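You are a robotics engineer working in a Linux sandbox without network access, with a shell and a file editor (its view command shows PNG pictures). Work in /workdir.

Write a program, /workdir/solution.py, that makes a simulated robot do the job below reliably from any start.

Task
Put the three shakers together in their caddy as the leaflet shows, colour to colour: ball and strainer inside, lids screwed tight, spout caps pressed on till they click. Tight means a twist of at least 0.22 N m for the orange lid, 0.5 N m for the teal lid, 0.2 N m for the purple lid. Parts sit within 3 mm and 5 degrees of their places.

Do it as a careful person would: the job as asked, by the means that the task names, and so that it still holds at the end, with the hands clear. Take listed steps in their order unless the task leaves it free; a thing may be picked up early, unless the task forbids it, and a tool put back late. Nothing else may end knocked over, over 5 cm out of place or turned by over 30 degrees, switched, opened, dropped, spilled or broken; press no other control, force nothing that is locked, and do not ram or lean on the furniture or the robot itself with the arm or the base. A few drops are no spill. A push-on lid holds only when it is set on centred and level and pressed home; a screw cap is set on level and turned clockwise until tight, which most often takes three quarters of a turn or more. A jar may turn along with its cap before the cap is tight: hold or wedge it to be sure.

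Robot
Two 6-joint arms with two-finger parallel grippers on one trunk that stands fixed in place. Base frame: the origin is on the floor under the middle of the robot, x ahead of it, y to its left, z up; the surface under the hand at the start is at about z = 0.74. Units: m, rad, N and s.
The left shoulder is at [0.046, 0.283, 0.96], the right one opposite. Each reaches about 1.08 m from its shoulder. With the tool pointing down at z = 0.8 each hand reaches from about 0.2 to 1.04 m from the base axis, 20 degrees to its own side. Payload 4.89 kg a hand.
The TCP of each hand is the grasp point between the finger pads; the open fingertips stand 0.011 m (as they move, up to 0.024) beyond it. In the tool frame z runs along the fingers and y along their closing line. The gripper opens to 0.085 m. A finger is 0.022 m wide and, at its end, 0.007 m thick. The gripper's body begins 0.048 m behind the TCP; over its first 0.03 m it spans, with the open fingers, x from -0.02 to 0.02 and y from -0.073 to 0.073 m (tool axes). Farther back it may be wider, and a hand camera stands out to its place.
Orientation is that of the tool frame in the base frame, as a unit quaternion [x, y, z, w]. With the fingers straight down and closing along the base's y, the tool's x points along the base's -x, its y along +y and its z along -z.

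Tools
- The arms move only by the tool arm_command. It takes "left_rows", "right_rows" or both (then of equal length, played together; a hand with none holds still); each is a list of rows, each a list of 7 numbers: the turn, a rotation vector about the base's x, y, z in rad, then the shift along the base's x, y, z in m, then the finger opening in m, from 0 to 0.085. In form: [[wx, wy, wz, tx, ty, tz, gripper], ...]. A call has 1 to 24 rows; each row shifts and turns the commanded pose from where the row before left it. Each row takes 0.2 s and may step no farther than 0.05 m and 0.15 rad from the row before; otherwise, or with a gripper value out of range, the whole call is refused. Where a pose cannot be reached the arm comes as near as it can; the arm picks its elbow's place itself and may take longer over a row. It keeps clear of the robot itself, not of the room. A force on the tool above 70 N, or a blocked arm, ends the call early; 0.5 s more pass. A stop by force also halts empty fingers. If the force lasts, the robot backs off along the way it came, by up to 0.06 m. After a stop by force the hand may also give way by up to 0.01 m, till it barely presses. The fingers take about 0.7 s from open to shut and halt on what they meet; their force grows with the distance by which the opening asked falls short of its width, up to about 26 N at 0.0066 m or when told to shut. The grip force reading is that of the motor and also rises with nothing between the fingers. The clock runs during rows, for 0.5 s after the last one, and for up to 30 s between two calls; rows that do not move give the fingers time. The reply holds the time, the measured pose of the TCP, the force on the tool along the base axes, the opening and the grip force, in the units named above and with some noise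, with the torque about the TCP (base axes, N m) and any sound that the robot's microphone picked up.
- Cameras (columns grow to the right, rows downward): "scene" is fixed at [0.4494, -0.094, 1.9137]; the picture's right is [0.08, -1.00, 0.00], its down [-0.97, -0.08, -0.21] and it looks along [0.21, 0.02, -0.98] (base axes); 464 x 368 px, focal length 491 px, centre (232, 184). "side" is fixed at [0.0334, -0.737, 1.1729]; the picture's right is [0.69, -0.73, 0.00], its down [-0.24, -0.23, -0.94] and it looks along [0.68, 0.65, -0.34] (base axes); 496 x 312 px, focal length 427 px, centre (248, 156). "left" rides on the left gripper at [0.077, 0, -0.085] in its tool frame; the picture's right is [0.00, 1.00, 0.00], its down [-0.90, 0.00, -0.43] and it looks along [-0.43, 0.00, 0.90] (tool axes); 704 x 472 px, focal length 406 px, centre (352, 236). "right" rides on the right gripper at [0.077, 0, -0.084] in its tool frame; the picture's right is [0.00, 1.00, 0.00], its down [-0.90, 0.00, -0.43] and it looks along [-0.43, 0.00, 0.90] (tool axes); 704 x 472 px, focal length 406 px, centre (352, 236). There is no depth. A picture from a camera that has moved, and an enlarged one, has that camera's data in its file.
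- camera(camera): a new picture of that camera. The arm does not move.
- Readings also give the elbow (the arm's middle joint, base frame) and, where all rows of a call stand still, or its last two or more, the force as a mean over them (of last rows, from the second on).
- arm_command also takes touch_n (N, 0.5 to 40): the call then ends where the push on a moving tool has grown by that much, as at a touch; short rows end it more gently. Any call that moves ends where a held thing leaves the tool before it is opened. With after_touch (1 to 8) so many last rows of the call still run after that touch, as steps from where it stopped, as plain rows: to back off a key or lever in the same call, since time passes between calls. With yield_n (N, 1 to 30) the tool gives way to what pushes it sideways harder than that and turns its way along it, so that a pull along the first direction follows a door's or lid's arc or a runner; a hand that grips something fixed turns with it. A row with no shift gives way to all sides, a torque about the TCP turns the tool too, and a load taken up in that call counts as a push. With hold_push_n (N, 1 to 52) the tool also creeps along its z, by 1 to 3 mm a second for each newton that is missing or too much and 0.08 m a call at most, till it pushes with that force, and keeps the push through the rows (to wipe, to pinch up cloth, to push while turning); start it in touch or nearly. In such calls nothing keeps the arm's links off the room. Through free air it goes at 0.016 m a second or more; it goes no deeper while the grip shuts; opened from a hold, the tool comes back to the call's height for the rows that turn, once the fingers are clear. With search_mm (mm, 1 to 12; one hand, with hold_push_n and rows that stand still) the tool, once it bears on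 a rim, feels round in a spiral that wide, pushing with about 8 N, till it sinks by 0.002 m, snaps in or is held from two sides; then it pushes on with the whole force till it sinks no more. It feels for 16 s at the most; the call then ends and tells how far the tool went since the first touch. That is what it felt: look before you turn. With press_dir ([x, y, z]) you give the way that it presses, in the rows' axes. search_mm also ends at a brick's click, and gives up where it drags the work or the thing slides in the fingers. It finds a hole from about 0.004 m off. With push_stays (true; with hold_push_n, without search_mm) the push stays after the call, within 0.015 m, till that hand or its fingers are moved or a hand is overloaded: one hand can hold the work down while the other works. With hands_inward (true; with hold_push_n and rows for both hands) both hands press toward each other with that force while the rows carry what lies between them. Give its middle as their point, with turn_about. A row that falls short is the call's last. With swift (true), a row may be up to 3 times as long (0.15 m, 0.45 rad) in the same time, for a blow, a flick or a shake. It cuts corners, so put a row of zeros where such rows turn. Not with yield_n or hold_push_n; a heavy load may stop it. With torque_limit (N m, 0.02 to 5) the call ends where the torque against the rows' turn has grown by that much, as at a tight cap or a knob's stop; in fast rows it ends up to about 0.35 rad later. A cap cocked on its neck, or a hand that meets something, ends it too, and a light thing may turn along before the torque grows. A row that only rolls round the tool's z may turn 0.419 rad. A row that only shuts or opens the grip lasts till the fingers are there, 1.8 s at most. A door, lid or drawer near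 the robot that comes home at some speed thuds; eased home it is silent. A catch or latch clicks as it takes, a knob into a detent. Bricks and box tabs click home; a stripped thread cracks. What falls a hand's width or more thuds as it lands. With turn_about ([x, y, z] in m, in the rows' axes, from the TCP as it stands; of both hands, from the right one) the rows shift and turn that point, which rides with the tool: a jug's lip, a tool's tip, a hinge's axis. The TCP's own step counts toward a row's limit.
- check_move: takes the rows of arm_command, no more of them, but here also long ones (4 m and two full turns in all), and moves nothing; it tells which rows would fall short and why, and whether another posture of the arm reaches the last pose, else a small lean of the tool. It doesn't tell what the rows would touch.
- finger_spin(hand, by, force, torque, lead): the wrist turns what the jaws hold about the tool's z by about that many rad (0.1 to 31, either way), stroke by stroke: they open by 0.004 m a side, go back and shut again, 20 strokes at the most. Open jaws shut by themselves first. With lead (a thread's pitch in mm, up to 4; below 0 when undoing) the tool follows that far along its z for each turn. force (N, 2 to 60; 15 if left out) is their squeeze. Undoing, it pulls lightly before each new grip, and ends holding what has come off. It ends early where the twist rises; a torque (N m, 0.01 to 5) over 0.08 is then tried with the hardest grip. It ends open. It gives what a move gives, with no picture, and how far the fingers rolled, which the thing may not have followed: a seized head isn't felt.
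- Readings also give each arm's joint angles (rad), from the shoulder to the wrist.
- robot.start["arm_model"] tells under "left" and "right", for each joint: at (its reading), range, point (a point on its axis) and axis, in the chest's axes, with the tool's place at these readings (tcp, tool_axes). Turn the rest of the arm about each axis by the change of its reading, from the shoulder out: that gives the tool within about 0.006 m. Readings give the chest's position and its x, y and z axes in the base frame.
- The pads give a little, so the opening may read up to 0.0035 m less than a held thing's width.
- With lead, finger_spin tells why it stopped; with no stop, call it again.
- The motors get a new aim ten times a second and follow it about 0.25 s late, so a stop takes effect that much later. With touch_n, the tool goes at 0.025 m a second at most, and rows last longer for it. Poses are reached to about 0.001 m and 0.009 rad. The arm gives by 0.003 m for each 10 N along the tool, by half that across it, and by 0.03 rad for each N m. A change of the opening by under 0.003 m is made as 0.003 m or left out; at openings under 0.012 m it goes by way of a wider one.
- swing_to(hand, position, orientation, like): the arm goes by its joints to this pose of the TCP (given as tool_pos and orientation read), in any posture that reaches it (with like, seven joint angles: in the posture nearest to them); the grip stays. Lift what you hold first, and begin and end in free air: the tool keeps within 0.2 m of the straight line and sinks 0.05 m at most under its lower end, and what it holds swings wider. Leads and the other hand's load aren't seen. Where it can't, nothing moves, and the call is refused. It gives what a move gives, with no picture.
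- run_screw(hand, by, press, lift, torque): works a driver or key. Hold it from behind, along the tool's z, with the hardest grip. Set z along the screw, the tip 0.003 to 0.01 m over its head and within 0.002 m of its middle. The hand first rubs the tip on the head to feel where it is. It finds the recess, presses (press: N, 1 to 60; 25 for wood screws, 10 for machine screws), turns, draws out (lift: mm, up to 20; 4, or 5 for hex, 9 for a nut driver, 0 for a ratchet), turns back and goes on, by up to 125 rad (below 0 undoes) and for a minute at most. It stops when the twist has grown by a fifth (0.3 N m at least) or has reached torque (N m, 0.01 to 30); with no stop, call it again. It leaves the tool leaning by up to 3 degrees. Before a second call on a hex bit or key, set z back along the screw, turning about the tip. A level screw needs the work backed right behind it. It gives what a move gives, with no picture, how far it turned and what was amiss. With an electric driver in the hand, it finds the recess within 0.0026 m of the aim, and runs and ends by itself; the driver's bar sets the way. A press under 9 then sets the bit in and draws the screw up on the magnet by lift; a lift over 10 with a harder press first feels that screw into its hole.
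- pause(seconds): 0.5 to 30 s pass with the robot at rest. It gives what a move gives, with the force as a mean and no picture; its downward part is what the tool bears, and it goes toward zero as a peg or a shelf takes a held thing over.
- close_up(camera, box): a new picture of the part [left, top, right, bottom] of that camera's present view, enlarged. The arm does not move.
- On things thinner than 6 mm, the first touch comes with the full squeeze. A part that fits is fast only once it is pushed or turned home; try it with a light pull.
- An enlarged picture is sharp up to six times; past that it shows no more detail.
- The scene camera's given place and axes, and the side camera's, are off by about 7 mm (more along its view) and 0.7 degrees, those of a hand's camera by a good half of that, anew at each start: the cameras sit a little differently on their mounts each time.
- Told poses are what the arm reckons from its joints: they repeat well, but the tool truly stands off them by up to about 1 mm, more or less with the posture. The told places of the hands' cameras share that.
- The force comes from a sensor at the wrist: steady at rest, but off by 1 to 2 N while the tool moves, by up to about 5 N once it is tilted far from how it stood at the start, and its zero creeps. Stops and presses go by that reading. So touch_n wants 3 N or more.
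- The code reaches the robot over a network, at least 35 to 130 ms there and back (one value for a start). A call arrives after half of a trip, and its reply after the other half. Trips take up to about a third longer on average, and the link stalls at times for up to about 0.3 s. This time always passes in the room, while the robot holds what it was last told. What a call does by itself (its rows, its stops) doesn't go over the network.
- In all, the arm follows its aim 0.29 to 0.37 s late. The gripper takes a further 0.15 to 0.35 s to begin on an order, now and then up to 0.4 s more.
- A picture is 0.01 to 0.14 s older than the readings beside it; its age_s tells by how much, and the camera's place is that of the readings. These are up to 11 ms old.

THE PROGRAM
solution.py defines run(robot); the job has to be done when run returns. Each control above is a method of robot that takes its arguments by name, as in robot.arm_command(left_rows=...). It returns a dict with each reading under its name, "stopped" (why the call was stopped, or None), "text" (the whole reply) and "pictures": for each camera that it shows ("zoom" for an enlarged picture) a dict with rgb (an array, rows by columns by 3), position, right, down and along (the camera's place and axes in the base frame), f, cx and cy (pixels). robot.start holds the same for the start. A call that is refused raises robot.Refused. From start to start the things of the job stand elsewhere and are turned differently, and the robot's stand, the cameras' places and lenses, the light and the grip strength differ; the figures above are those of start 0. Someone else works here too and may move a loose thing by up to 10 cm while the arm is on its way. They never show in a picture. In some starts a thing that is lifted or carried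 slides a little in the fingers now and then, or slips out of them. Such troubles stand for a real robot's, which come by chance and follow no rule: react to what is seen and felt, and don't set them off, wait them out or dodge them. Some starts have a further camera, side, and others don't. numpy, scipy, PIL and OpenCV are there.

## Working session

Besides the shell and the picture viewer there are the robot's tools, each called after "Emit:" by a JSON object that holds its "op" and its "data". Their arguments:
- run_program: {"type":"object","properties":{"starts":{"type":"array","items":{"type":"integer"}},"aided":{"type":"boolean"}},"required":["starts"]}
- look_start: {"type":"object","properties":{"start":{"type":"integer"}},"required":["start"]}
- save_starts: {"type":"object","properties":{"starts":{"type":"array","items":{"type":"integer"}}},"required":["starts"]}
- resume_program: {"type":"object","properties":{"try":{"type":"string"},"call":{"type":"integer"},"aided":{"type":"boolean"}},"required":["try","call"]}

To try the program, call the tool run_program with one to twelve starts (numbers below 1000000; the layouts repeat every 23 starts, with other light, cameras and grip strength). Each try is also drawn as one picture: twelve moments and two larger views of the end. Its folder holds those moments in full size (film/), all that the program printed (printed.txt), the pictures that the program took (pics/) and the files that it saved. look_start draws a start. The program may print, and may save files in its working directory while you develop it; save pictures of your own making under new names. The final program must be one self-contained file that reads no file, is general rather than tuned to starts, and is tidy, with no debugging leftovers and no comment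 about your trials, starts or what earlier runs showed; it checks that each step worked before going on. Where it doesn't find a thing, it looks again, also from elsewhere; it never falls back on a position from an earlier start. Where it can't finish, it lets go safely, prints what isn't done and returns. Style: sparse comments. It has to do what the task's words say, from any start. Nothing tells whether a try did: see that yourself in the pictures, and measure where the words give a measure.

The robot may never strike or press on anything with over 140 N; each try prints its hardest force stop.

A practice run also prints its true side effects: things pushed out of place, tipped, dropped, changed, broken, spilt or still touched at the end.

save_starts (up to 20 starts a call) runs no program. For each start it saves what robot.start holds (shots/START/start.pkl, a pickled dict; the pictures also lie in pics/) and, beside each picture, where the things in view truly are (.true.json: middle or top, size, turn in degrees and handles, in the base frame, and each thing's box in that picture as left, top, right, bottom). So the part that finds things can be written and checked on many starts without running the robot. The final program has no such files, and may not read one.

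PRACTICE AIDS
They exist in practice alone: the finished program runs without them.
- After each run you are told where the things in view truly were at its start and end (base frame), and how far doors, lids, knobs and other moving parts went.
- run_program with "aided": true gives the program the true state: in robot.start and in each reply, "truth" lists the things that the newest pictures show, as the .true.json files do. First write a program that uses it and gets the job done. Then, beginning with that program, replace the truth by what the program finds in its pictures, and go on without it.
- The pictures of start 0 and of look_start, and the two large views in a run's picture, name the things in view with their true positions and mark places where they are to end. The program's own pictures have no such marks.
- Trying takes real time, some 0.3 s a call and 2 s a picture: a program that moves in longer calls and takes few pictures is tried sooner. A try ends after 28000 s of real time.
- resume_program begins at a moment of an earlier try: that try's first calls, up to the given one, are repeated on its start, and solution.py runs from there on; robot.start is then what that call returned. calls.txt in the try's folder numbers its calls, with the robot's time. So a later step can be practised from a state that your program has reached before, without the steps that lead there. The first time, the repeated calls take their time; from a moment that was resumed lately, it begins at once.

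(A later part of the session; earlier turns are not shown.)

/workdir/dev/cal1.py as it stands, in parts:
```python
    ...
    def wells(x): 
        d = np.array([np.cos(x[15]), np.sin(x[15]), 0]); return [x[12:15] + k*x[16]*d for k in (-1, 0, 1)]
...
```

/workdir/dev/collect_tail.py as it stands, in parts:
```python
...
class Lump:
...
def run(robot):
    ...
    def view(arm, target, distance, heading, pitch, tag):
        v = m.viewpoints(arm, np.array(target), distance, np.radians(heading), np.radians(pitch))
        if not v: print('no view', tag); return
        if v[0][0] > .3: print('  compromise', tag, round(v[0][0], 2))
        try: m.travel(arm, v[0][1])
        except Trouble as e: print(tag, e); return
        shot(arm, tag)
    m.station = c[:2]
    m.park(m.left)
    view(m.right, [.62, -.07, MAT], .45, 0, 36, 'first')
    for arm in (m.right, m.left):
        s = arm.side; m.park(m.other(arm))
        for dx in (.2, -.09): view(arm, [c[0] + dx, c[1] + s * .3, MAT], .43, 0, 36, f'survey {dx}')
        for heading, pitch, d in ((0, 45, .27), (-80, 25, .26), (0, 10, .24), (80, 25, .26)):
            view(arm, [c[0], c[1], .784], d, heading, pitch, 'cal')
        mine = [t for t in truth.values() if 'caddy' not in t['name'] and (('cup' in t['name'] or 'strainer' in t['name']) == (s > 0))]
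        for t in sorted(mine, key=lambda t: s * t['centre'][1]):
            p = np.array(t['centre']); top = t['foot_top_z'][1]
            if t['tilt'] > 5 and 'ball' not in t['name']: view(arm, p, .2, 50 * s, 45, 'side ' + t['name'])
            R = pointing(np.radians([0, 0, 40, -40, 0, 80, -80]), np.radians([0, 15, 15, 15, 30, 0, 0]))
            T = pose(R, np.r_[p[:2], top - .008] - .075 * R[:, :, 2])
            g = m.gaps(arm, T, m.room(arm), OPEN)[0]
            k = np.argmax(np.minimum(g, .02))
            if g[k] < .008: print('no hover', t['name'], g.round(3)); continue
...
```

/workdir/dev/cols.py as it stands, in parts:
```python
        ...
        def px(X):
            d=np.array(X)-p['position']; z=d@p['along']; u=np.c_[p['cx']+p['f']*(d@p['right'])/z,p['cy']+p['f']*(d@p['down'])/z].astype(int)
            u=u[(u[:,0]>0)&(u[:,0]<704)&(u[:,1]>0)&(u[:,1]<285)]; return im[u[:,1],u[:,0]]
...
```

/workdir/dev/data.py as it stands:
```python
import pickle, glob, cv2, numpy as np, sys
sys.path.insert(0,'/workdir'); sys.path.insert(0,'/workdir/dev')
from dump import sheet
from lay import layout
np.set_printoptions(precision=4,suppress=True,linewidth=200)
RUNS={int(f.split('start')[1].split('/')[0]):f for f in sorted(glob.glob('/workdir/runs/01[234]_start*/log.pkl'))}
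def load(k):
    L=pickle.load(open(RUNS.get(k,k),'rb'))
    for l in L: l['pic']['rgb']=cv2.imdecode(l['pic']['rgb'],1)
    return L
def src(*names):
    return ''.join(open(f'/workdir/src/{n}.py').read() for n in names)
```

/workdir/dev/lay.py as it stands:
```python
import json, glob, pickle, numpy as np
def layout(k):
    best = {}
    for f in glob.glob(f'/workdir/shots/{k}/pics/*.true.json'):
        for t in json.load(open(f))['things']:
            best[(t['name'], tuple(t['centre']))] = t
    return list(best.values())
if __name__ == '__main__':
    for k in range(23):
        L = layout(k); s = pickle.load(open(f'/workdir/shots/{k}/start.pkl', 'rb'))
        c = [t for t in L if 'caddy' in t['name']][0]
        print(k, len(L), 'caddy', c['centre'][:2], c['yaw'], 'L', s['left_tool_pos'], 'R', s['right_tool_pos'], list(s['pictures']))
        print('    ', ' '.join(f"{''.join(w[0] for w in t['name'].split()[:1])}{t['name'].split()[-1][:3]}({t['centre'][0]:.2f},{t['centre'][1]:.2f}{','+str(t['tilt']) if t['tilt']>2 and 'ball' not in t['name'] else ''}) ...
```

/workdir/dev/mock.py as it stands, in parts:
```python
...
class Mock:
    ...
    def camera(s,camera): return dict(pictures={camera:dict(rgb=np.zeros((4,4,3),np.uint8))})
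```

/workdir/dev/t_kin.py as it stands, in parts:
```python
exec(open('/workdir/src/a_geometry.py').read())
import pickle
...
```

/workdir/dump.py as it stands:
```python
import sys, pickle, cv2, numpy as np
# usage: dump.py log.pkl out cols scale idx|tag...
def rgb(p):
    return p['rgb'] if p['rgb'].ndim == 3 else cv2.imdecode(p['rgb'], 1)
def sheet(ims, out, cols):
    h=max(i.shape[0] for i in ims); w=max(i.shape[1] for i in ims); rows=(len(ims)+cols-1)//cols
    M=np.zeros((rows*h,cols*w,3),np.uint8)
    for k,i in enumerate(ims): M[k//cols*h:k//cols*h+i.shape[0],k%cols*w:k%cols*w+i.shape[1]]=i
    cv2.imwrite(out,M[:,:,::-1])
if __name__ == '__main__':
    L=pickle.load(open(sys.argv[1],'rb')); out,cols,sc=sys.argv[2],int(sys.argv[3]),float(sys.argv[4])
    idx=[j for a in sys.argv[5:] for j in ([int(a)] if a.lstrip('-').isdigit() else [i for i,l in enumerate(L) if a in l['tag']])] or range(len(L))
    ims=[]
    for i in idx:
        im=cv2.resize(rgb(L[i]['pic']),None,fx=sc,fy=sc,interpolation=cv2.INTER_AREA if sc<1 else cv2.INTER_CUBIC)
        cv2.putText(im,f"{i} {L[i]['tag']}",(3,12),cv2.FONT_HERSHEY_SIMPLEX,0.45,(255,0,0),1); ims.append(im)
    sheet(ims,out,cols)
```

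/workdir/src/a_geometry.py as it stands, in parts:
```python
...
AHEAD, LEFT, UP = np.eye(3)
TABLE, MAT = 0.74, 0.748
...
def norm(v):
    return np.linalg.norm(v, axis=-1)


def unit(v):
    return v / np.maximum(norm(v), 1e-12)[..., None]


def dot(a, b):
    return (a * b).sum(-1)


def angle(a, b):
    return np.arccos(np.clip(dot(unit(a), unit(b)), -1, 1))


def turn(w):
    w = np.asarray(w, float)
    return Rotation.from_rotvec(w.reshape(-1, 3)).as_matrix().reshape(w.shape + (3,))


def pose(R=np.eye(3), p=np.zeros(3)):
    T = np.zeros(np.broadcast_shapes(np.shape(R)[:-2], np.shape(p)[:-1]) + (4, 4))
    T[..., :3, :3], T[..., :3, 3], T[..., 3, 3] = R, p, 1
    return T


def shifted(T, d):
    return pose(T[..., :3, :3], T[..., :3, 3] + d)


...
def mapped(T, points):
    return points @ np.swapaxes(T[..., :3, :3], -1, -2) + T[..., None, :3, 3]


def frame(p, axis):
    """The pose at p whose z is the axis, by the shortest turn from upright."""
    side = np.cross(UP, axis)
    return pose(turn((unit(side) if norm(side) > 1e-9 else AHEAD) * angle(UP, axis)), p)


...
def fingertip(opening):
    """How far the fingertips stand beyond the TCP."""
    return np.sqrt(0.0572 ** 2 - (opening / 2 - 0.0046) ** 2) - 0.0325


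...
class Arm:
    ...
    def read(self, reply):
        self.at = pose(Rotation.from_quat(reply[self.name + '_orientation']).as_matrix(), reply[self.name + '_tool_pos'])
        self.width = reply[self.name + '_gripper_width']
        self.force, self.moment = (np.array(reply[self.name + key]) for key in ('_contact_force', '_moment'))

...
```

View /workdir/tmp/a.png

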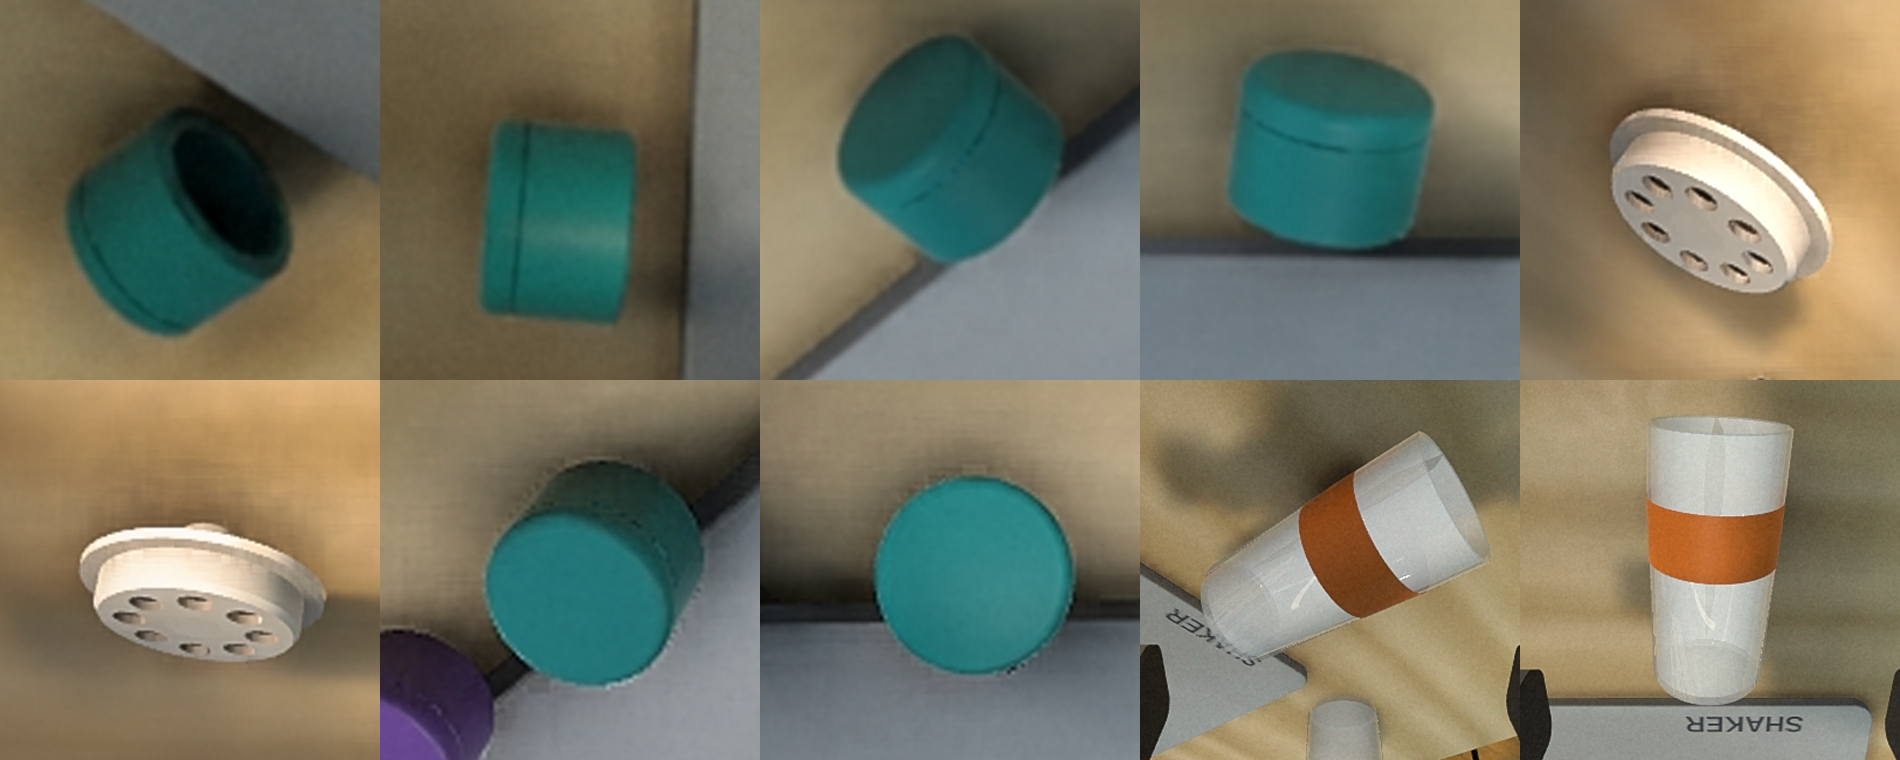

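View /workdir/tmp/b.png

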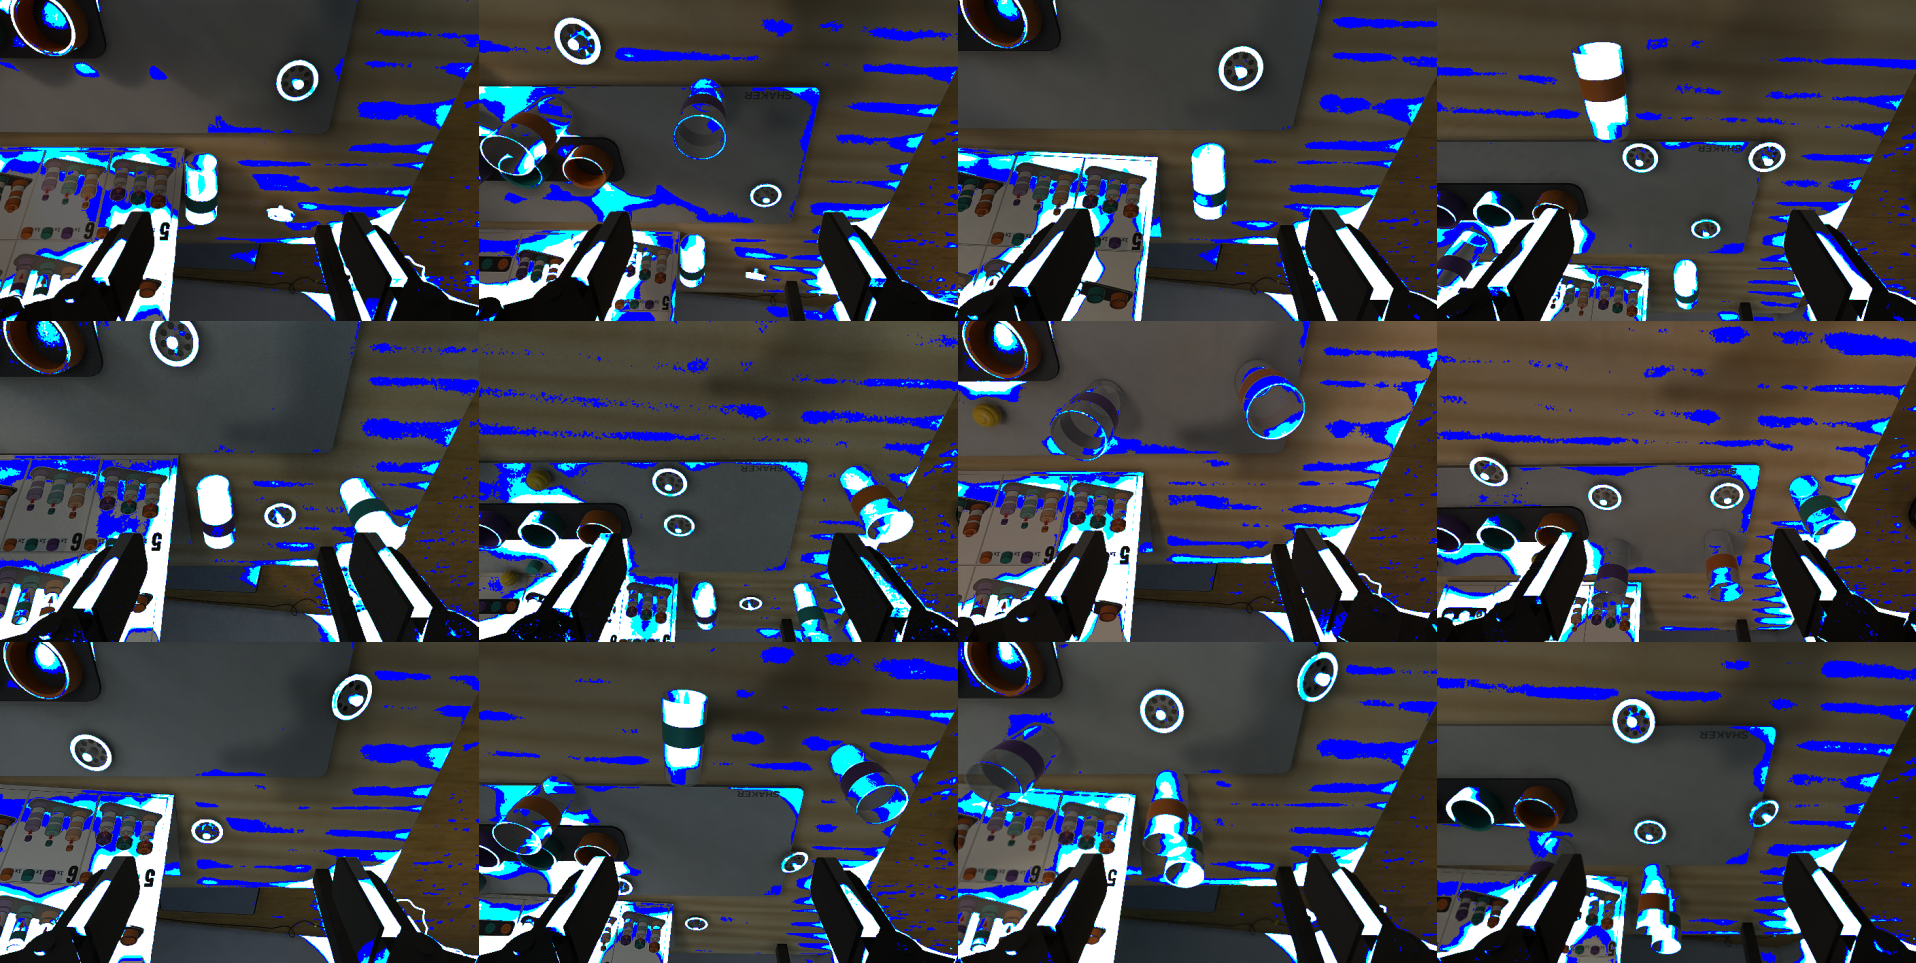

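```bash
cd /workdir/src && cat > b_vision.py <<'E'


# ---------------------------------------------------------------- the things

class Shape:
    """A solid of revolution about its middle. Profile rows: radius and height in mm,
    whether the next face bears the thing's colour, and how well this corner shows."""

    def __init__(self, profile):
        r, h, tone, crease = np.array(profile, float).T
        r, h = r / 1000, (h - h.max() / 2) / 1000
        self.radius, self.half, self.corners = r.max(), h.max(), np.column_stack([r, h])
        self.r, self.h, self.dr = r[:-1], h[:-1], np.diff(r)
        self.dh = np.where(np.diff(h) == 0, 1e-5, np.diff(h))
        self.tone, self.crease = np.r_[tone[:-1], 0], crease
        self.ring = np.concatenate([np.full(12 + int(1800 * r[i]), i) for i in range(1, len(r) - 1)])
        self.phase = np.concatenate([np.linspace(0, 2 * np.pi, n, endpoint=False) for n in np.bincount(self.ring)])
        self.face = np.repeat(np.arange(len(self.r)), (abs(self.dh) / 0.003).astype(int))
        self.run = np.concatenate([(np.arange(n) + 0.5) / n for n in np.bincount(self.face)])

    def below(self, axis):
        """How far the thing reaches under its middle when its axis stands so."""
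        return (self.corners @ [norm(axis[:2]), -axis[2]]).max()

    def hit(self, eye, rays):
        """For each ray the face that it meets first (-1 for none) and the distance."""
        slope, start = rays[:, 2:] * self.dr, self.r * self.dh + (eye[2] - self.h) * self.dr
        a = dot(rays[:, :2], rays[:, :2])[:, None] * self.dh ** 2 - slope ** 2
        b = (rays[:, :2] @ eye[:2])[:, None] * self.dh ** 2 - slope * start
        c = eye[:2] @ eye[:2] * self.dh ** 2 - start ** 2
        with np.errstate(all='ignore'):
            t = (np.multiply.outer([1, -1], np.sqrt(b * b - a * c)) - b) / a
            run = (eye[2] + t * rays[:, 2:] - self.h) / self.dh
        t = np.where((run >= 0) & (run <= 1) & (t > 0), t, 9).min(0)
        return np.where(t.min(1) < 9, t.argmin(1), -1), t.min(1)

    def contour(self, eye):
        """Points where an edge may show from the eye, their tangents, and for creases the corner's number."""
        out = np.column_stack([np.cos(self.phase), np.sin(self.phase), 0 * self.phase])
        r, h = self.corners[self.ring].T
        before, after = (self.dh[i] * (out @ eye - r) > self.dr[i] * (eye[2] - h) for i in (self.ring - 1, self.ring))
        keep = (before != after) | before & (self.crease[self.ring] > 0)
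        points, tangents = [(out * r[:, None] + np.outer(h, UP))[keep]], [np.cross(UP, out[keep])]
        corner = [np.where(before & after, self.ring, 0)[keep]]
        cosine = ((self.r + self.dr * (eye[2] - self.h) / self.dh) / norm(eye[:2]))[self.face]
        keep = (abs(cosine) < 1) & (self.dh[self.face] > 0)
        i, run = self.face[keep], self.run[keep]
        for side in (1, -1):
            phase = np.arctan2(eye[1], eye[0]) + side * np.arccos(cosine[keep])
            out = np.column_stack([np.cos(phase), np.sin(phase), 0 * phase])
            tangents.append(out * self.dr[i, None] + np.outer(self.dh[i], UP))
            points.append(out * self.r[i, None] + np.outer(self.h[i], UP) + tangents[-1] * run[:, None])
            corner.append(0 * i)
        return np.vstack(points), unit(np.vstack(tangents)), np.concatenate(corner)


SHAPES = {
    'well': Shape([(0, 0, 0, 0), (31.5, 0, 1, 0), (31.5, 30, 1, 0.3), (28.5, 30, 1, 0), (26.3, 27, 1, 0), (26.3, 0, 0, 0.5), (0, 0, 0, 0)]),
    'cup': Shape([(0, 0, 0, 0), (24, 0, 0, 0.3), (25.9, 60, 1, 1), (26.6, 85, 0, 1), (27, 110, 0, 0.5), (25.5, 110, 0, 0.5),
                  (22.5, 3, 0, 0), (0, 3, 0, 0)]),
    'ball': Shape([(14.9 * np.sin(a), 14.9 * (1 - np.cos(a)), 1, 0) for a in np.linspace(0, np.pi, 13)]),
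    'strainer': Shape([(0, 0, 1, 0), (22.5, 0, 0, 0.5), (22.5, 8, 0, 0), (26.5, 8, 0, 0.3), (26.5, 10, 1, 1), (20.4, 10, 0, 1),
                       (20.4, 2, 0, 0), (6.5, 2, 0, 0), (6.5, 21, 1, 0.5), (5.5, 22, 1, 0), (0, 22, 0, 0)]),
    'lid': Shape([(0, 28, 1, 0), (27.8, 28, 1, 0), (27.8, 0, 1, 0.5), (30.3, 0, 1, 0.3), (30.3, 29, 1, 0.4), (28.3, 31, 1, 0.2),
                  (9, 31, 1, 0), (9, 43, 1, 0), (8.4, 45, 1, 0), (7, 45, 1, 0.8), (7, 29, 1, 0), (0, 29, 0, 0)]),
    'cap': Shape([(0, 14, 1, 0), (9.8, 14, 1, 0), (9.8, 0, 1, 0.8), (13, 0, 1, 0.3), (13, 16, 1, 0), (12.4, 17.4, 1, 0.4),
                  (11, 18, 1, 0), (0, 18, 0, 0)])}
COLOURS = ('orange', 'teal', 'purple')
WELL_SPACING = 0.095


class Thing:
    """A part, or a well of the caddy, with its pose and how well that fits the pictures."""

    def __init__(self, kind, colour, T):
        self.kind, self.colour, self.T, self.shape = kind, colour, T, SHAPES[kind]
        self.score = self.share = 0.

    def __str__(self):
        return f'{self.colour} {self.kind}'

    @property
    def p(self):
        return self.T[:3, 3]

    @property
    def axis(self):
        return self.T[:3, 2]

    @property
    def tilt(self):
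        return angle(self.axis, UP)

    def solids(self):
        r, h = self.shape.radius, self.shape.half
        pieces = {'lid': [(r, -h, 0.0085), (0.009, 0.0085, h)], 'strainer': [(r, -h, -0.001), (0.007, -0.001, h)]}
        return [(self.T @ pose(p=UP * (a + b) / 2), (r, r, (b - a) / 2), r) for r, a, b in pieces.get(self.kind, [(r, -h, h)])]

    def hit(self, eye, rays):
        R = self.T[:3, :3]
        return self.shape.hit((eye - self.p) @ R, rays @ R)

    def hides(self, eye, points):
        rays, lengths = unit(points - eye), norm(points - eye)
        hidden = norm(np.cross(rays, self.p - eye)) < np.hypot(self.shape.radius, self.shape.half)
        if hidden.any():
            hidden[hidden] = self.hit(eye, rays[hidden])[1] < lengths[hidden] - 0.0015
        return hidden


# ---------------------------------------------------------------- seeing

class View:
    """One picture of a hand camera."""

    def __init__(self, picture, arm):
        self.arm, self.f = arm, picture['f']
        self.centre = np.array([picture['cx'], picture['cy']]) - 0.5
        axes = Rotation.from_matrix(np.column_stack([picture[key] for key in ('right', 'down', 'along')]))
        self.told = pose(axes.as_matrix(), picture['position'])
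        self.place()
        self.image = cv2.GaussianBlur(np.asarray(picture['rgb'], np.float32), (0, 0), 0.7)
        self.size = np.array(self.image.shape[1::-1])
        self.tones = {}
        self.fingers = np.zeros(self.image.shape[:2], np.uint8)
        y, z = arm.width / 2, fingertip(arm.width)
        links = [[(0.012, y - 0.001, z + 0.001), (0.012, y + 0.009, z + 0.001), (0.012, y - 0.001, z - 0.04), (0.012, y + 0.016, z - 0.04),
                  (0.012, y + 0.016, z - 0.008)],
                 [(0.014, y + 0.001, z - 0.034), (0.014, y + 0.022, z - 0.028), (0.02, y + 0.035, z - 0.045), (0.02, 0.073, -0.07), (0.02, 0.004, -0.06)]]
        for link, side in itertools.product(links, (1, -1)):
            corners = np.vstack([np.multiply(link, (a, side, 1)) for a in (1, -1)])
            cv2.fillConvexPoly(self.fingers, cv2.convexHull(self.pixels(mapped(arm.at, corners)).astype(np.int32)), 1)

    def place(self):
        self.T = self.told @ pose(turn(self.arm.mount[3:]), self.arm.mount[:3])
        self.eye, self.R = self.T[:3, 3], self.T[:3, :3]

    def pixels(self, points):
        local = (points - self.eye) @ self.R
        return self.centre + self.f * local[..., :2] / np.maximum(local[..., 2:], 0.005)

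    def rays(self, pixels):
        flat = (pixels - self.centre) / self.f
        return unit(np.concatenate([flat, np.ones_like(flat[..., :1])], -1)) @ self.R.T

    def ground(self, pixels, height):
        rays = self.rays(pixels)
        return self.eye + rays * (height - self.eye[2]) / np.minimum(rays[..., 2:], -1e-3)

    def shows(self, pixels):
        inside = ((pixels > 2) & (pixels < self.size - 3)).all(-1)
        x, y = np.moveaxis(np.where(inside[..., None], pixels, 0).astype(int), -1, 0)
        return inside & (self.fingers[y, x] == 0)

    def tone(self, colour):
        """How much each pixel has the colour, from 0 to 1; white counts by brightness alone."""
        if colour not in self.tones:
            red, green, blue = np.moveaxis(np.log(self.image + 12), 2, 0)
            a, b = red - green, green - blue
            limits = {'orange': lambda: ((a - 0.26) / 0.2, (b - 0.05) / 0.1), 'teal': lambda: ((-a - 0.2) / 0.3, (b + 0.25) / 0.1),
                      'purple': lambda: ((a - b - 0.2) / 0.35, (-b - 0.05) / 0.15, (a + 0.05) / 0.1),
                      'yellow': lambda: ((b - 0.42) / 0.3, (0.4 - a) / 0.08, (a + 0.1) / 0.1)}
            self.tones[colour] = blue / 0.2 if colour == 'white' else np.min(limits[colour](), 0).clip(0, 1)
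        return self.tones[colour]

    def snap(self, pixels, normals, reach, colour, sides):
        """The offset of the best edge along each normal and its quality. Sides tell where the colour lies, 0 for unknown."""
        step = 0.5 if reach < 5 else 1.
        pad = int(round(2 / step))
        offsets = np.arange(-int(reach / step) - pad, int(reach / step) + pad + 1) * step
        strips = (pixels[:, None] + offsets[:, None] * normals[:, None]).astype(np.float32)
        along = (normals[:, None, ::-1] * [1.2, -1.2]).astype(np.float32)
        first, middle, last = (cv2.remap(self.image, strips + k * along, None, cv2.INTER_LINEAR, None, cv2.BORDER_REPLICATE) for k in (-1, 0, 1))
        colours = (first + middle + last) / 3
        change = ndimage.gaussian_filter1d(norm(np.gradient(colours, step, axis=1)), 0.35 / step, axis=1)
        strength = (change - 0.4 * norm(last - first)).clip(0) / (colours.mean(2) + 30)
        tone = cv2.remap(self.tone(colour), strips, None, cv2.INTER_LINEAR, None, cv2.BORDER_REPLICATE)
        gate = np.where(sides[:, None] != 0, (1.6 * sides[:, None] * (tone[:, :-2 * pad] - tone[:, 2 * pad:])).clip(0, 1), 1)
        a, b, c = (change[:, pad + k:len(offsets) - pad + k] for k in (-1, 0, 1))
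        quality = (strength ** 2 / (strength ** 2 + 0.025 ** 2))[:, pad:-pad] * gate * ((b >= a) & (b > c))
        best = np.arange(len(pixels)), np.argmax(quality * strength[:, pad:-pad] ** 0.3 * np.exp(-(offsets[pad:-pad] / reach) ** 2), 1)
        fine = ((a - c) / np.minimum(2 * (a - 2 * b + c), -1e-6))[best].clip(-0.5, 0.5)
        return offsets[pad:-pad][best[1]] + step * fine, quality[best]

    def measure(self, points, normals, reach, colour, sides, weights):
        """Rows of: point, how the edge moves in the picture as the point moves, offset, weight, quality."""
        if not len(points):
            return np.zeros((0, 9))
        pixels, depth = self.pixels(points), (points - self.eye) @ self.R[:, 2]
        slopes = np.column_stack([self.f * normals, -dot(normals, pixels - self.centre)]) @ self.R.T / depth[:, None]
        offsets, quality = self.snap(pixels, normals, reach, colour, sides)
        return np.column_stack([points, slopes, offsets, weights, quality])

    def edges(self, thing, reach, others=()):
        shape, R = thing.shape, thing.T[:3, :3]
        points, tangents, corner = shape.contour((self.eye - thing.p) @ R)
        points = points @ R.T + thing.p
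        keep = self.shows(self.pixels(points))
        for other in {thing, *others}:
            keep[keep] = ~other.hides(self.eye, points[keep])
        points, corner, pixels = points[keep], corner[keep], self.pixels(points[keep])
        normals = unit(self.pixels(points + 1e-4 * tangents[keep] @ R.T) - pixels)[:, ::-1] * [1, -1]
        inner, outer = thing.hit(self.eye, self.rays(np.vstack([pixels - 1.5 * normals, pixels + 1.5 * normals])))[0].reshape(2, -1)
        sides = shape.tone[inner] - shape.tone[outer]
        weights = np.where(sides != 0, 1, np.where(corner > 0, shape.crease[corner], np.where(np.minimum(inner, outer) < 0, 0.5, 0.2)))
        keep = (inner != outer) & ((corner == 0) | (sides != 0) | (np.maximum(inner, outer) == corner) & (abs(inner - outer) == 1))
        if reach > 5:
            keep &= sides != 0
        return self.measure(points[keep], normals[keep], reach, thing.colour, sides[keep], weights[keep])


def solve(J, rows, reach, stiffness, strain):
    """The robust least-squares step for edge rows, held by springs that are already strained."""
    offsets, trust = rows[:, 6], rows[:, 7] * rows[:, 8]
    weights = trust
    for scale in (reach, reach / 2, reach / 3, reach / 4):
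        step = np.linalg.solve((J.T * weights) @ J + stiffness, J.T @ (weights * offsets) - stiffness @ strain)
        weights = trust / (1 + ((offsets - J @ step) / scale) ** 2)
    return step, weights


def fit(views, things, spread, others=(), reaches=(9, 4, 2.5, 2), axes=np.eye(3)):
    """Moves the things together onto their edges. The spread (m and rad, along the axes) is how far they may be off."""
    start, moved = np.mean([thing.p for thing in things], 0), np.zeros(6)
    A = np.kron(np.eye(2), axes)
    stiffness = A @ np.diag(np.asarray(spread, float) ** -2) @ A.T
    for reach in reaches:
        rows = np.vstack([view.edges(thing, reach, [*others, *things]) for view in views for thing in things])
        pivot = start + moved[:3]
        J = np.column_stack([rows[:, 3:6], np.cross(rows[:, :3] - pivot, rows[:, 3:6])])
        step, _ = solve(J, rows, reach, stiffness, moved)
        moved += step
        for thing in things:
            thing.T = pose(turn(step[3:]), pivot + step[:3]) @ shifted(thing.T, -pivot)
    support = rows[:, 8] * np.exp(-0.5 * ((rows[:, 6] - J @ step) / 0.8) ** 2)
    for thing in things:
        thing.score, thing.share = rows[:, 7] @ (support - 0.4), rows[:, 7] @ support / (rows[:, 7].sum() + 3)
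    return things[0].share
E
cat > ../dev/vis.py <<'E'
from data import *
exec(src('a_geometry','b_vision'))
class FakeArm:
    def __init__(s,name): s.name=name; s.mount=np.zeros(6)
def views(k, mounts=None):
    L=load(k); arms={h:FakeArm(h) for h in ('left','right')}
    if mounts:
        for h in arms: arms[h].mount=mounts[h].copy()
    V=[]
    for l in L:
        a=arms[l['cam']]; a.at=l['at']; a.width=l['width']; v=View(l['pic'],a); v.tag=l['tag']; v.rgb=l['pic']['rgb']; v.at=l['at']; v.log=l; V.append(v)
    return V,arms
def draw(v,things,c=None,r=None,size=380,others=(),text=''):
    if c is None: s=1.; M=np.array([[1.,0,0],[0,1,0]]); wh=tuple(v.size)
    else:
        u=v.pixels(np.array(c)); s=size/(2*r*v.f/norm(c-v.eye)); M=np.array([[s,0,size/2-s*u[0]],[0,s,size/2-s*u[1]]]); wh=(size,size)
    im=v.rgb.copy(); im[(v.fingers>0)&(cv2.erode(v.fingers,np.ones((3,3)))==0)]=(255,0,255)
    im=cv2.warpAffine(im,M,tuple(map(int,wh)),flags=cv2.INTER_CUBIC)
    for t in things:
        R=v.edges(t,2,[*others,*things])
        for p,row in zip(v.pixels(R[:,:3])@M[:,:2].T+M[:,2],R):
            sup=row[8]*np.exp(-.5*(row[6]/.8)**2)
            cv2.circle(im,tuple(int(x*8) for x in p),10 if row[7]==1 else 6,(0,255,0) if sup>.4 else (255,0,0),-1,cv2.LINE_AA,3)
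    cv2.putText(im,text,(3,12),0,.42,(255,255,0),1,cv2.LINE_AA)
    return im
E
cd ../dev && python - <<'E'
from vis import *
import time
ims=[]
for k in (4,21):
    V,arms=views(k); T=layout(k)
    c=np.array([t for t in T if 'caddy' in t['name']][0]['centre'])
    for v in [v for v in V if v.tag=='cal'][:3]:
        W=[Thing('well',col,pose(p=[c[0],c[1]+.095*(1-i),.769])) for i,col in enumerate(COLOURS)]
        t0=time.time(); fit([v],W,[.01]*3+[.03]*3,reaches=(16,9,4,2.5,2)); print(time.time()-t0,W[1].p,W[0].score,W[0].share)
        ims.append(draw(v,W))
sheet(ims,'../tmp/a.png',3)
E
```

```text
0.0590360164642334 [ 0.6012 -0.0713  0.7645] 115.40114142594763 0.6641099477935883
0.08490347862243652 [ 0.5948 -0.0748  0.7632] 137.6086928405614 0.7199078162302096
0.07719111442565918 [ 0.5973 -0.0714  0.7619] 154.35504571256212 0.7265566006664439
0.05510520935058594 [ 0.641  -0.1249  0.7708] 22.959874484524693 0.45069868239637617
0.055231571197509766 [ 0.6393 -0.1186  0.7722] 100.39646577282173 0.6317133047718331
0.052887916564941406 [ 0.6421 -0.1254  0.7733] 148.84192276575524 0.7175778076269202
```

View /workdir/tmp/a.png

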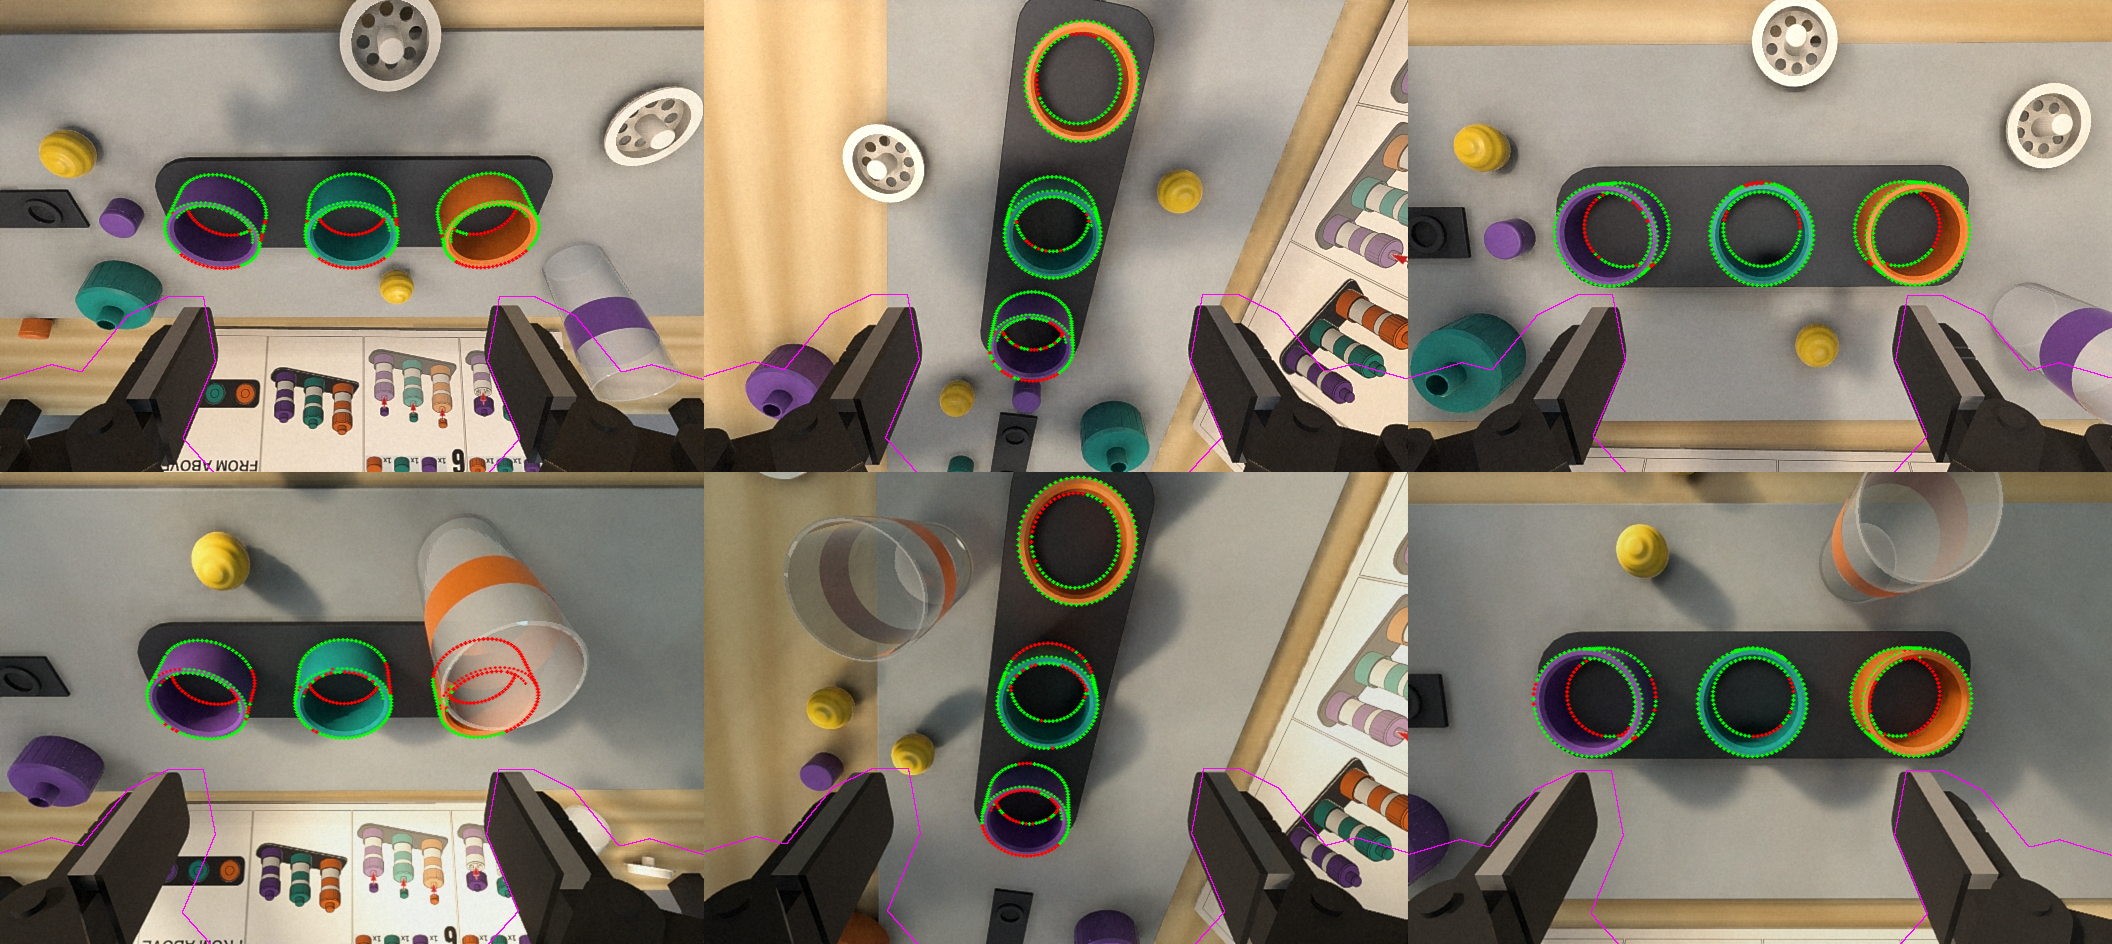

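```bash
cd /workdir/src && python - <<'E'
s=open('b_vision.py').read()
s=s.replace("""[(0.014, y + 0.001, z - 0.034), (0.014, y + 0.022, z - 0.028), (0.02, y + 0.035, z - 0.045), (0.02, 0.073, -0.07), (0.02, 0.004, -0.06)]]""",
"""[(0.012, y + 0.001, z - 0.036), (0.012, y + 0.03, z - 0.036), (0.018, 0.073, -0.07), (0.018, 0.004, -0.065)]]""")
s=s.replace("""(0.012, y + 0.009, z + 0.001), (0.012, y - 0.001, z - 0.04), (0.012, y + 0.016, z - 0.04),
                  (0.012, y + 0.016, z - 0.008)],""","""(0.012, y + 0.009, z + 0.001), (0.012, y - 0.001, z - 0.04), (0.012, y + 0.02, z - 0.04)],""")
s+='''

def calibrate(arm, views, wells):
    """Finds how the hand's camera truly sits, from pictures of the wells taken from several sides."""
    spread = np.r_[0.02, 0.02, 0.001, 1e-4, 1e-4, 0.05, [0.004] * 3, [0.01] * 3, [0.0004] * 3 * len(views)]
    state = np.r_[np.zeros(6), arm.mount, np.zeros(3 * len(views))]
    told = [view.told for view in views]
    for reach in (36, 20, 10, 5, 2.5, 2, 2):
        pivot, blocks, columns = wells[1].p.copy(), [], []
        for k, view in enumerate(views):
            rows = np.vstack([view.edges(well, reach, wells) for well in wells])
            points, slopes = rows[:, :3], rows[:, 3:6]
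            blocks.append(rows)
            columns.append(np.column_stack([slopes, np.cross(points - pivot, slopes), -slopes @ view.R, -np.cross(points - view.eye, slopes) @ view.R,
                                            np.kron(np.eye(len(views))[k], -slopes)]))
        J, rows = np.vstack(columns), np.vstack(blocks)
        step, _ = solve(J, rows, reach, np.diag((3 / spread) ** 2), state)
        state += step
        arm.mount = state[6:12].copy()
        for well in wells:
            well.T = pose(turn(step[3:6]), pivot + step[:3]) @ shifted(well.T, -pivot)
        for view, T, slip in zip(views, told, state[12:].reshape(-1, 3)):
            view.told = shifted(T, slip)
            view.place()
    return np.average(rows[:, 8] * (abs(rows[:, 6] - J @ step) < 1), weights=rows[:, 7]) if len(rows) else 0.


def directions(tilt, count):
    return [turn(a * UP) @ [np.sin(np.radians(tilt)), 0, np.cos(np.radians(tilt))] for a in np.arange(count) * 2 * np.pi / count]


STANCES = {'ball': [UP], 'cup': [UP, *directions(14, 4), *directions(90, 16), -UP],
           'strainer': [UP, *directions(18, 6), *directions(149, 8)],
           'lid': [UP, *directions(12, 4), *directions(90, 10), *directions(148, 8)],
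           'cap': [UP, *directions(25, 6), *directions(90, 10), -UP]}
LOOSE = (0.03, 0.03, 0.005, 0.3, 0.3, 0.3)


def guesses(view, pixels, colour, kinds):
    """Resting parts whose coloured outline would cover this patch of pixels, best first, with the overlap."""
    low, high = pixels.min(0), pixels.max(0)
    middle, size = (low + high) / 2, (high - low).max() * 0.85 + 4
    grid = (middle + size * np.mgrid[-1:1:26j, -1:1:26j].reshape(2, -1).T).round()
    grid = grid[view.shows(grid)]
    patch = np.isin(grid @ [1, 4096], pixels @ [1, 4096])
    rays, found = view.rays(grid), []
    for kind in kinds if patch.any() else ():
        shape = SHAPES[kind]
        for axis in STANCES[kind]:
            lead = 0.0175 * axis if kind == 'cup' else 0 * axis
            height = (TABLE + MAT) / 2 + shape.below(axis) + lead[2]
            thing, aim = Thing(kind, colour, frame(np.zeros(3), axis)), grid[patch].mean(0)
            for _ in range(2):
                thing.T[:3, 3] = view.ground(aim, height) - lead
                face = thing.hit(view.eye, rays)[0]
                covered = face >= 0 if kind == 'strainer' else shape.tone[face] > 0
                if covered.any():
                    aim = aim + grid[patch].mean(0) - grid[covered].mean(0)
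            found.append(((covered & patch).sum() / (covered | patch).sum(), thing))
    return sorted(found, key=lambda pair: -pair[0])
'''
open('b_vision.py','w').write(s)
E
cd ../dev && cat > t_cal.py <<'E'
from vis import *
import time
out={}
for k in sorted(RUNS):
    V,arms=views(k); T=layout(k)
    c=np.array([t for t in T if 'caddy' in t['name']][0]['centre']); res={}
    for h in ('right','left'):
        C=[v for v in V if v.tag=='cal' and v.arm.name==h]
        e=np.random.randn(2)*.008
        W=[Thing('well',col,pose(p=[c[0]+e[0],c[1]+e[1]+.095*(1-i),.769])) for i,col in enumerate(COLOURS)]
        told=[v.told for v in C]
        t0=time.time(); q=calibrate(arms[h],C,W)
        print(k,h[0],f'{time.time()-t0:.1f}s q={q:.2f}',((W[1].p-[c[0],c[1],.769])*1000).round(1),(arms[h].mount*1000).round(1),'slip',(np.array([norm((v.told-t)[:3,3]) for v,t in zip(C,told)])*1000).round(1))
        res[h]=arms[h].mount
    out[k]=res
pickle.dump(out,open('mounts.pkl','wb'))
E
python t_cal.py
```

```text
0 r 0.4s q=0.76 [-0.4 -0.7  0.2] [ 4.9  0.  -5.   8.3  2.8 -2. ] slip [0.2 0.1 0.1 0.1]
0 l 0.4s q=0.76 [ 0.5 -1.  -0.4] [ 1.4 -1.  -4.2  6.3 -1.1 -3.2] slip [0.1 0.  0.1 0.1]
1 r 0.2s q=0.77 [-0.2 -0.3  0.1] [ 0.8  1.9  0.8  1.1 -3.  -4.3] slip [0.2 0.1 0.  0.1]
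1 l 0.2s q=0.77 [ 0.2 -2.  -0.5] [-2.3  2.8  1.9  3.6 -2.2  1. ] slip [0.2 0.2 0.2 0.2]
4 r 0.2s q=0.77 [-0.1 -0.5 -0.1] [-0.   0.3 -7.2  5.6  2.9  2.3] slip [0.1 0.1 0.  0.1]
4 l 0.2s q=0.76 [-1.1  0.1 -0.4] [-1.5  0.3 -5.6  3.1  6.9  7. ] slip [0.1 0.1 0.1 0.1]
5 r 0.2s q=0.79 [-0.1  0.1  0.3] [-2.9  1.1 -2.9  6.  -0.8  1.4] slip [0.5 0.2 0.3 0.2]
5 l 0.2s q=0.68 [-1.  -1.6  0.6] [ 0.7  4.   9.5 -1.5  2.1  1.5] slip [0.4 0.1 0.3 0.1]
6 r 0.2s q=0.71 [ 0.  -0.4  0.1] [ 0.  -3.1  2.9  5.5  2.7 -0.2] slip [0.2 0.1 0.  0.2]
6 l 0.2s q=0.72 [ 0.3  0.1 -0.2] [-3.4  0.3  1.9  2.1 -2.8  1.2] slip [0.5 0.1 0.3 0.1]
9 r 0.2s q=0.75 [ 0.8 -0.3  0.1] [-2.7 -3.1 -2.7  4.5 -2.4 -1.8] slip [0.4 0.2 0.4 0.2]
9 l 0.2s q=0.75 [-0.8  0.   0.7] [-3.4  1.2  4.8  2.4 -2.5  0.9] slip [0.2 0.1 0.2 0.1]
10 r 0.2s q=0.73 [ 0.4 -0.2  0.1] [-0.5  0.3 -1.5  7.9 -3.2 -1. ] slip [0.1 0.1 0.1 0.1]
10 l 0.2s q=0.70 [-1.6 -0.9  0. ] [-1.5 -2.  -0.3 -0.1 -0.4  3.1] slip [0.2 0.1 0.1 0.1]
11 r 0.2s q=0.75 [-0.6 -0.5 -0.3] [ 0.2  5.2 -0.6  3.6 -4.7 -1.7] slip [0.1 0.1 0.1 0.1]
11 l 0.2s q=0.78 [ 1.1  0.3 -0.3] [-2.   5.  -3.4  1.  -3.3 -1.9] slip [0.1 0.1 0.2 0.1]
14 r 0.2s q=0.75 [0.7 0.2 0.4] [ 0.4  0.3 -3.2  5.5 -3.8 -1.3] slip [0.4 0.2 0.1 0.2]
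14 l 0.2s q=0.76 [-0.5 -0.5 -0.6] [ 1.3 -0.8 -0.4  7.4  1.4  0.6] slip [0.3 0.3 0.4 0.3]
17 r 0.2s q=0.76 [ 0.5 -0.4  0.3] [ 2.2  0.4 -0.2  4.3  2.1 -2.4] slip [0.4 0.2 0.1 0.2]
17 l 0.2s q=0.77 [-0.1  0.7 -0.2] [ 1.1  3.6 -0.3 -1.1 -5.4 -1.8] slip [0.1 0.2 0.2 0.2]
18 r 0.2s q=0.76 [ 1.2 -1.1  0.3] [ 1.7  2.4  7.9  4.6  1.2 -2. ] slip [0.1 0.1 0.1 0. ]
18 l 0.2s q=0.76 [-0.9 -0.2  0.4] [-0.6  2.9  9.5  4.6 -8.2 -3.2] slip [0.2 0.1 0.1 0.1]
21 r 0.2s q=0.65 [-0.5 -0.5  0.4] [ 4.   3.9  4.1  9.   2.6 -0.9] slip [0.3 0.1 0.2 0.2]
21 l 0.2s q=0.64 [-0.5 -0.9  0. ] [-2.3 -0.5 -6.3  5.7 -7.4 -1. ] slip [0.1 0.2 0.3 0.1]
```

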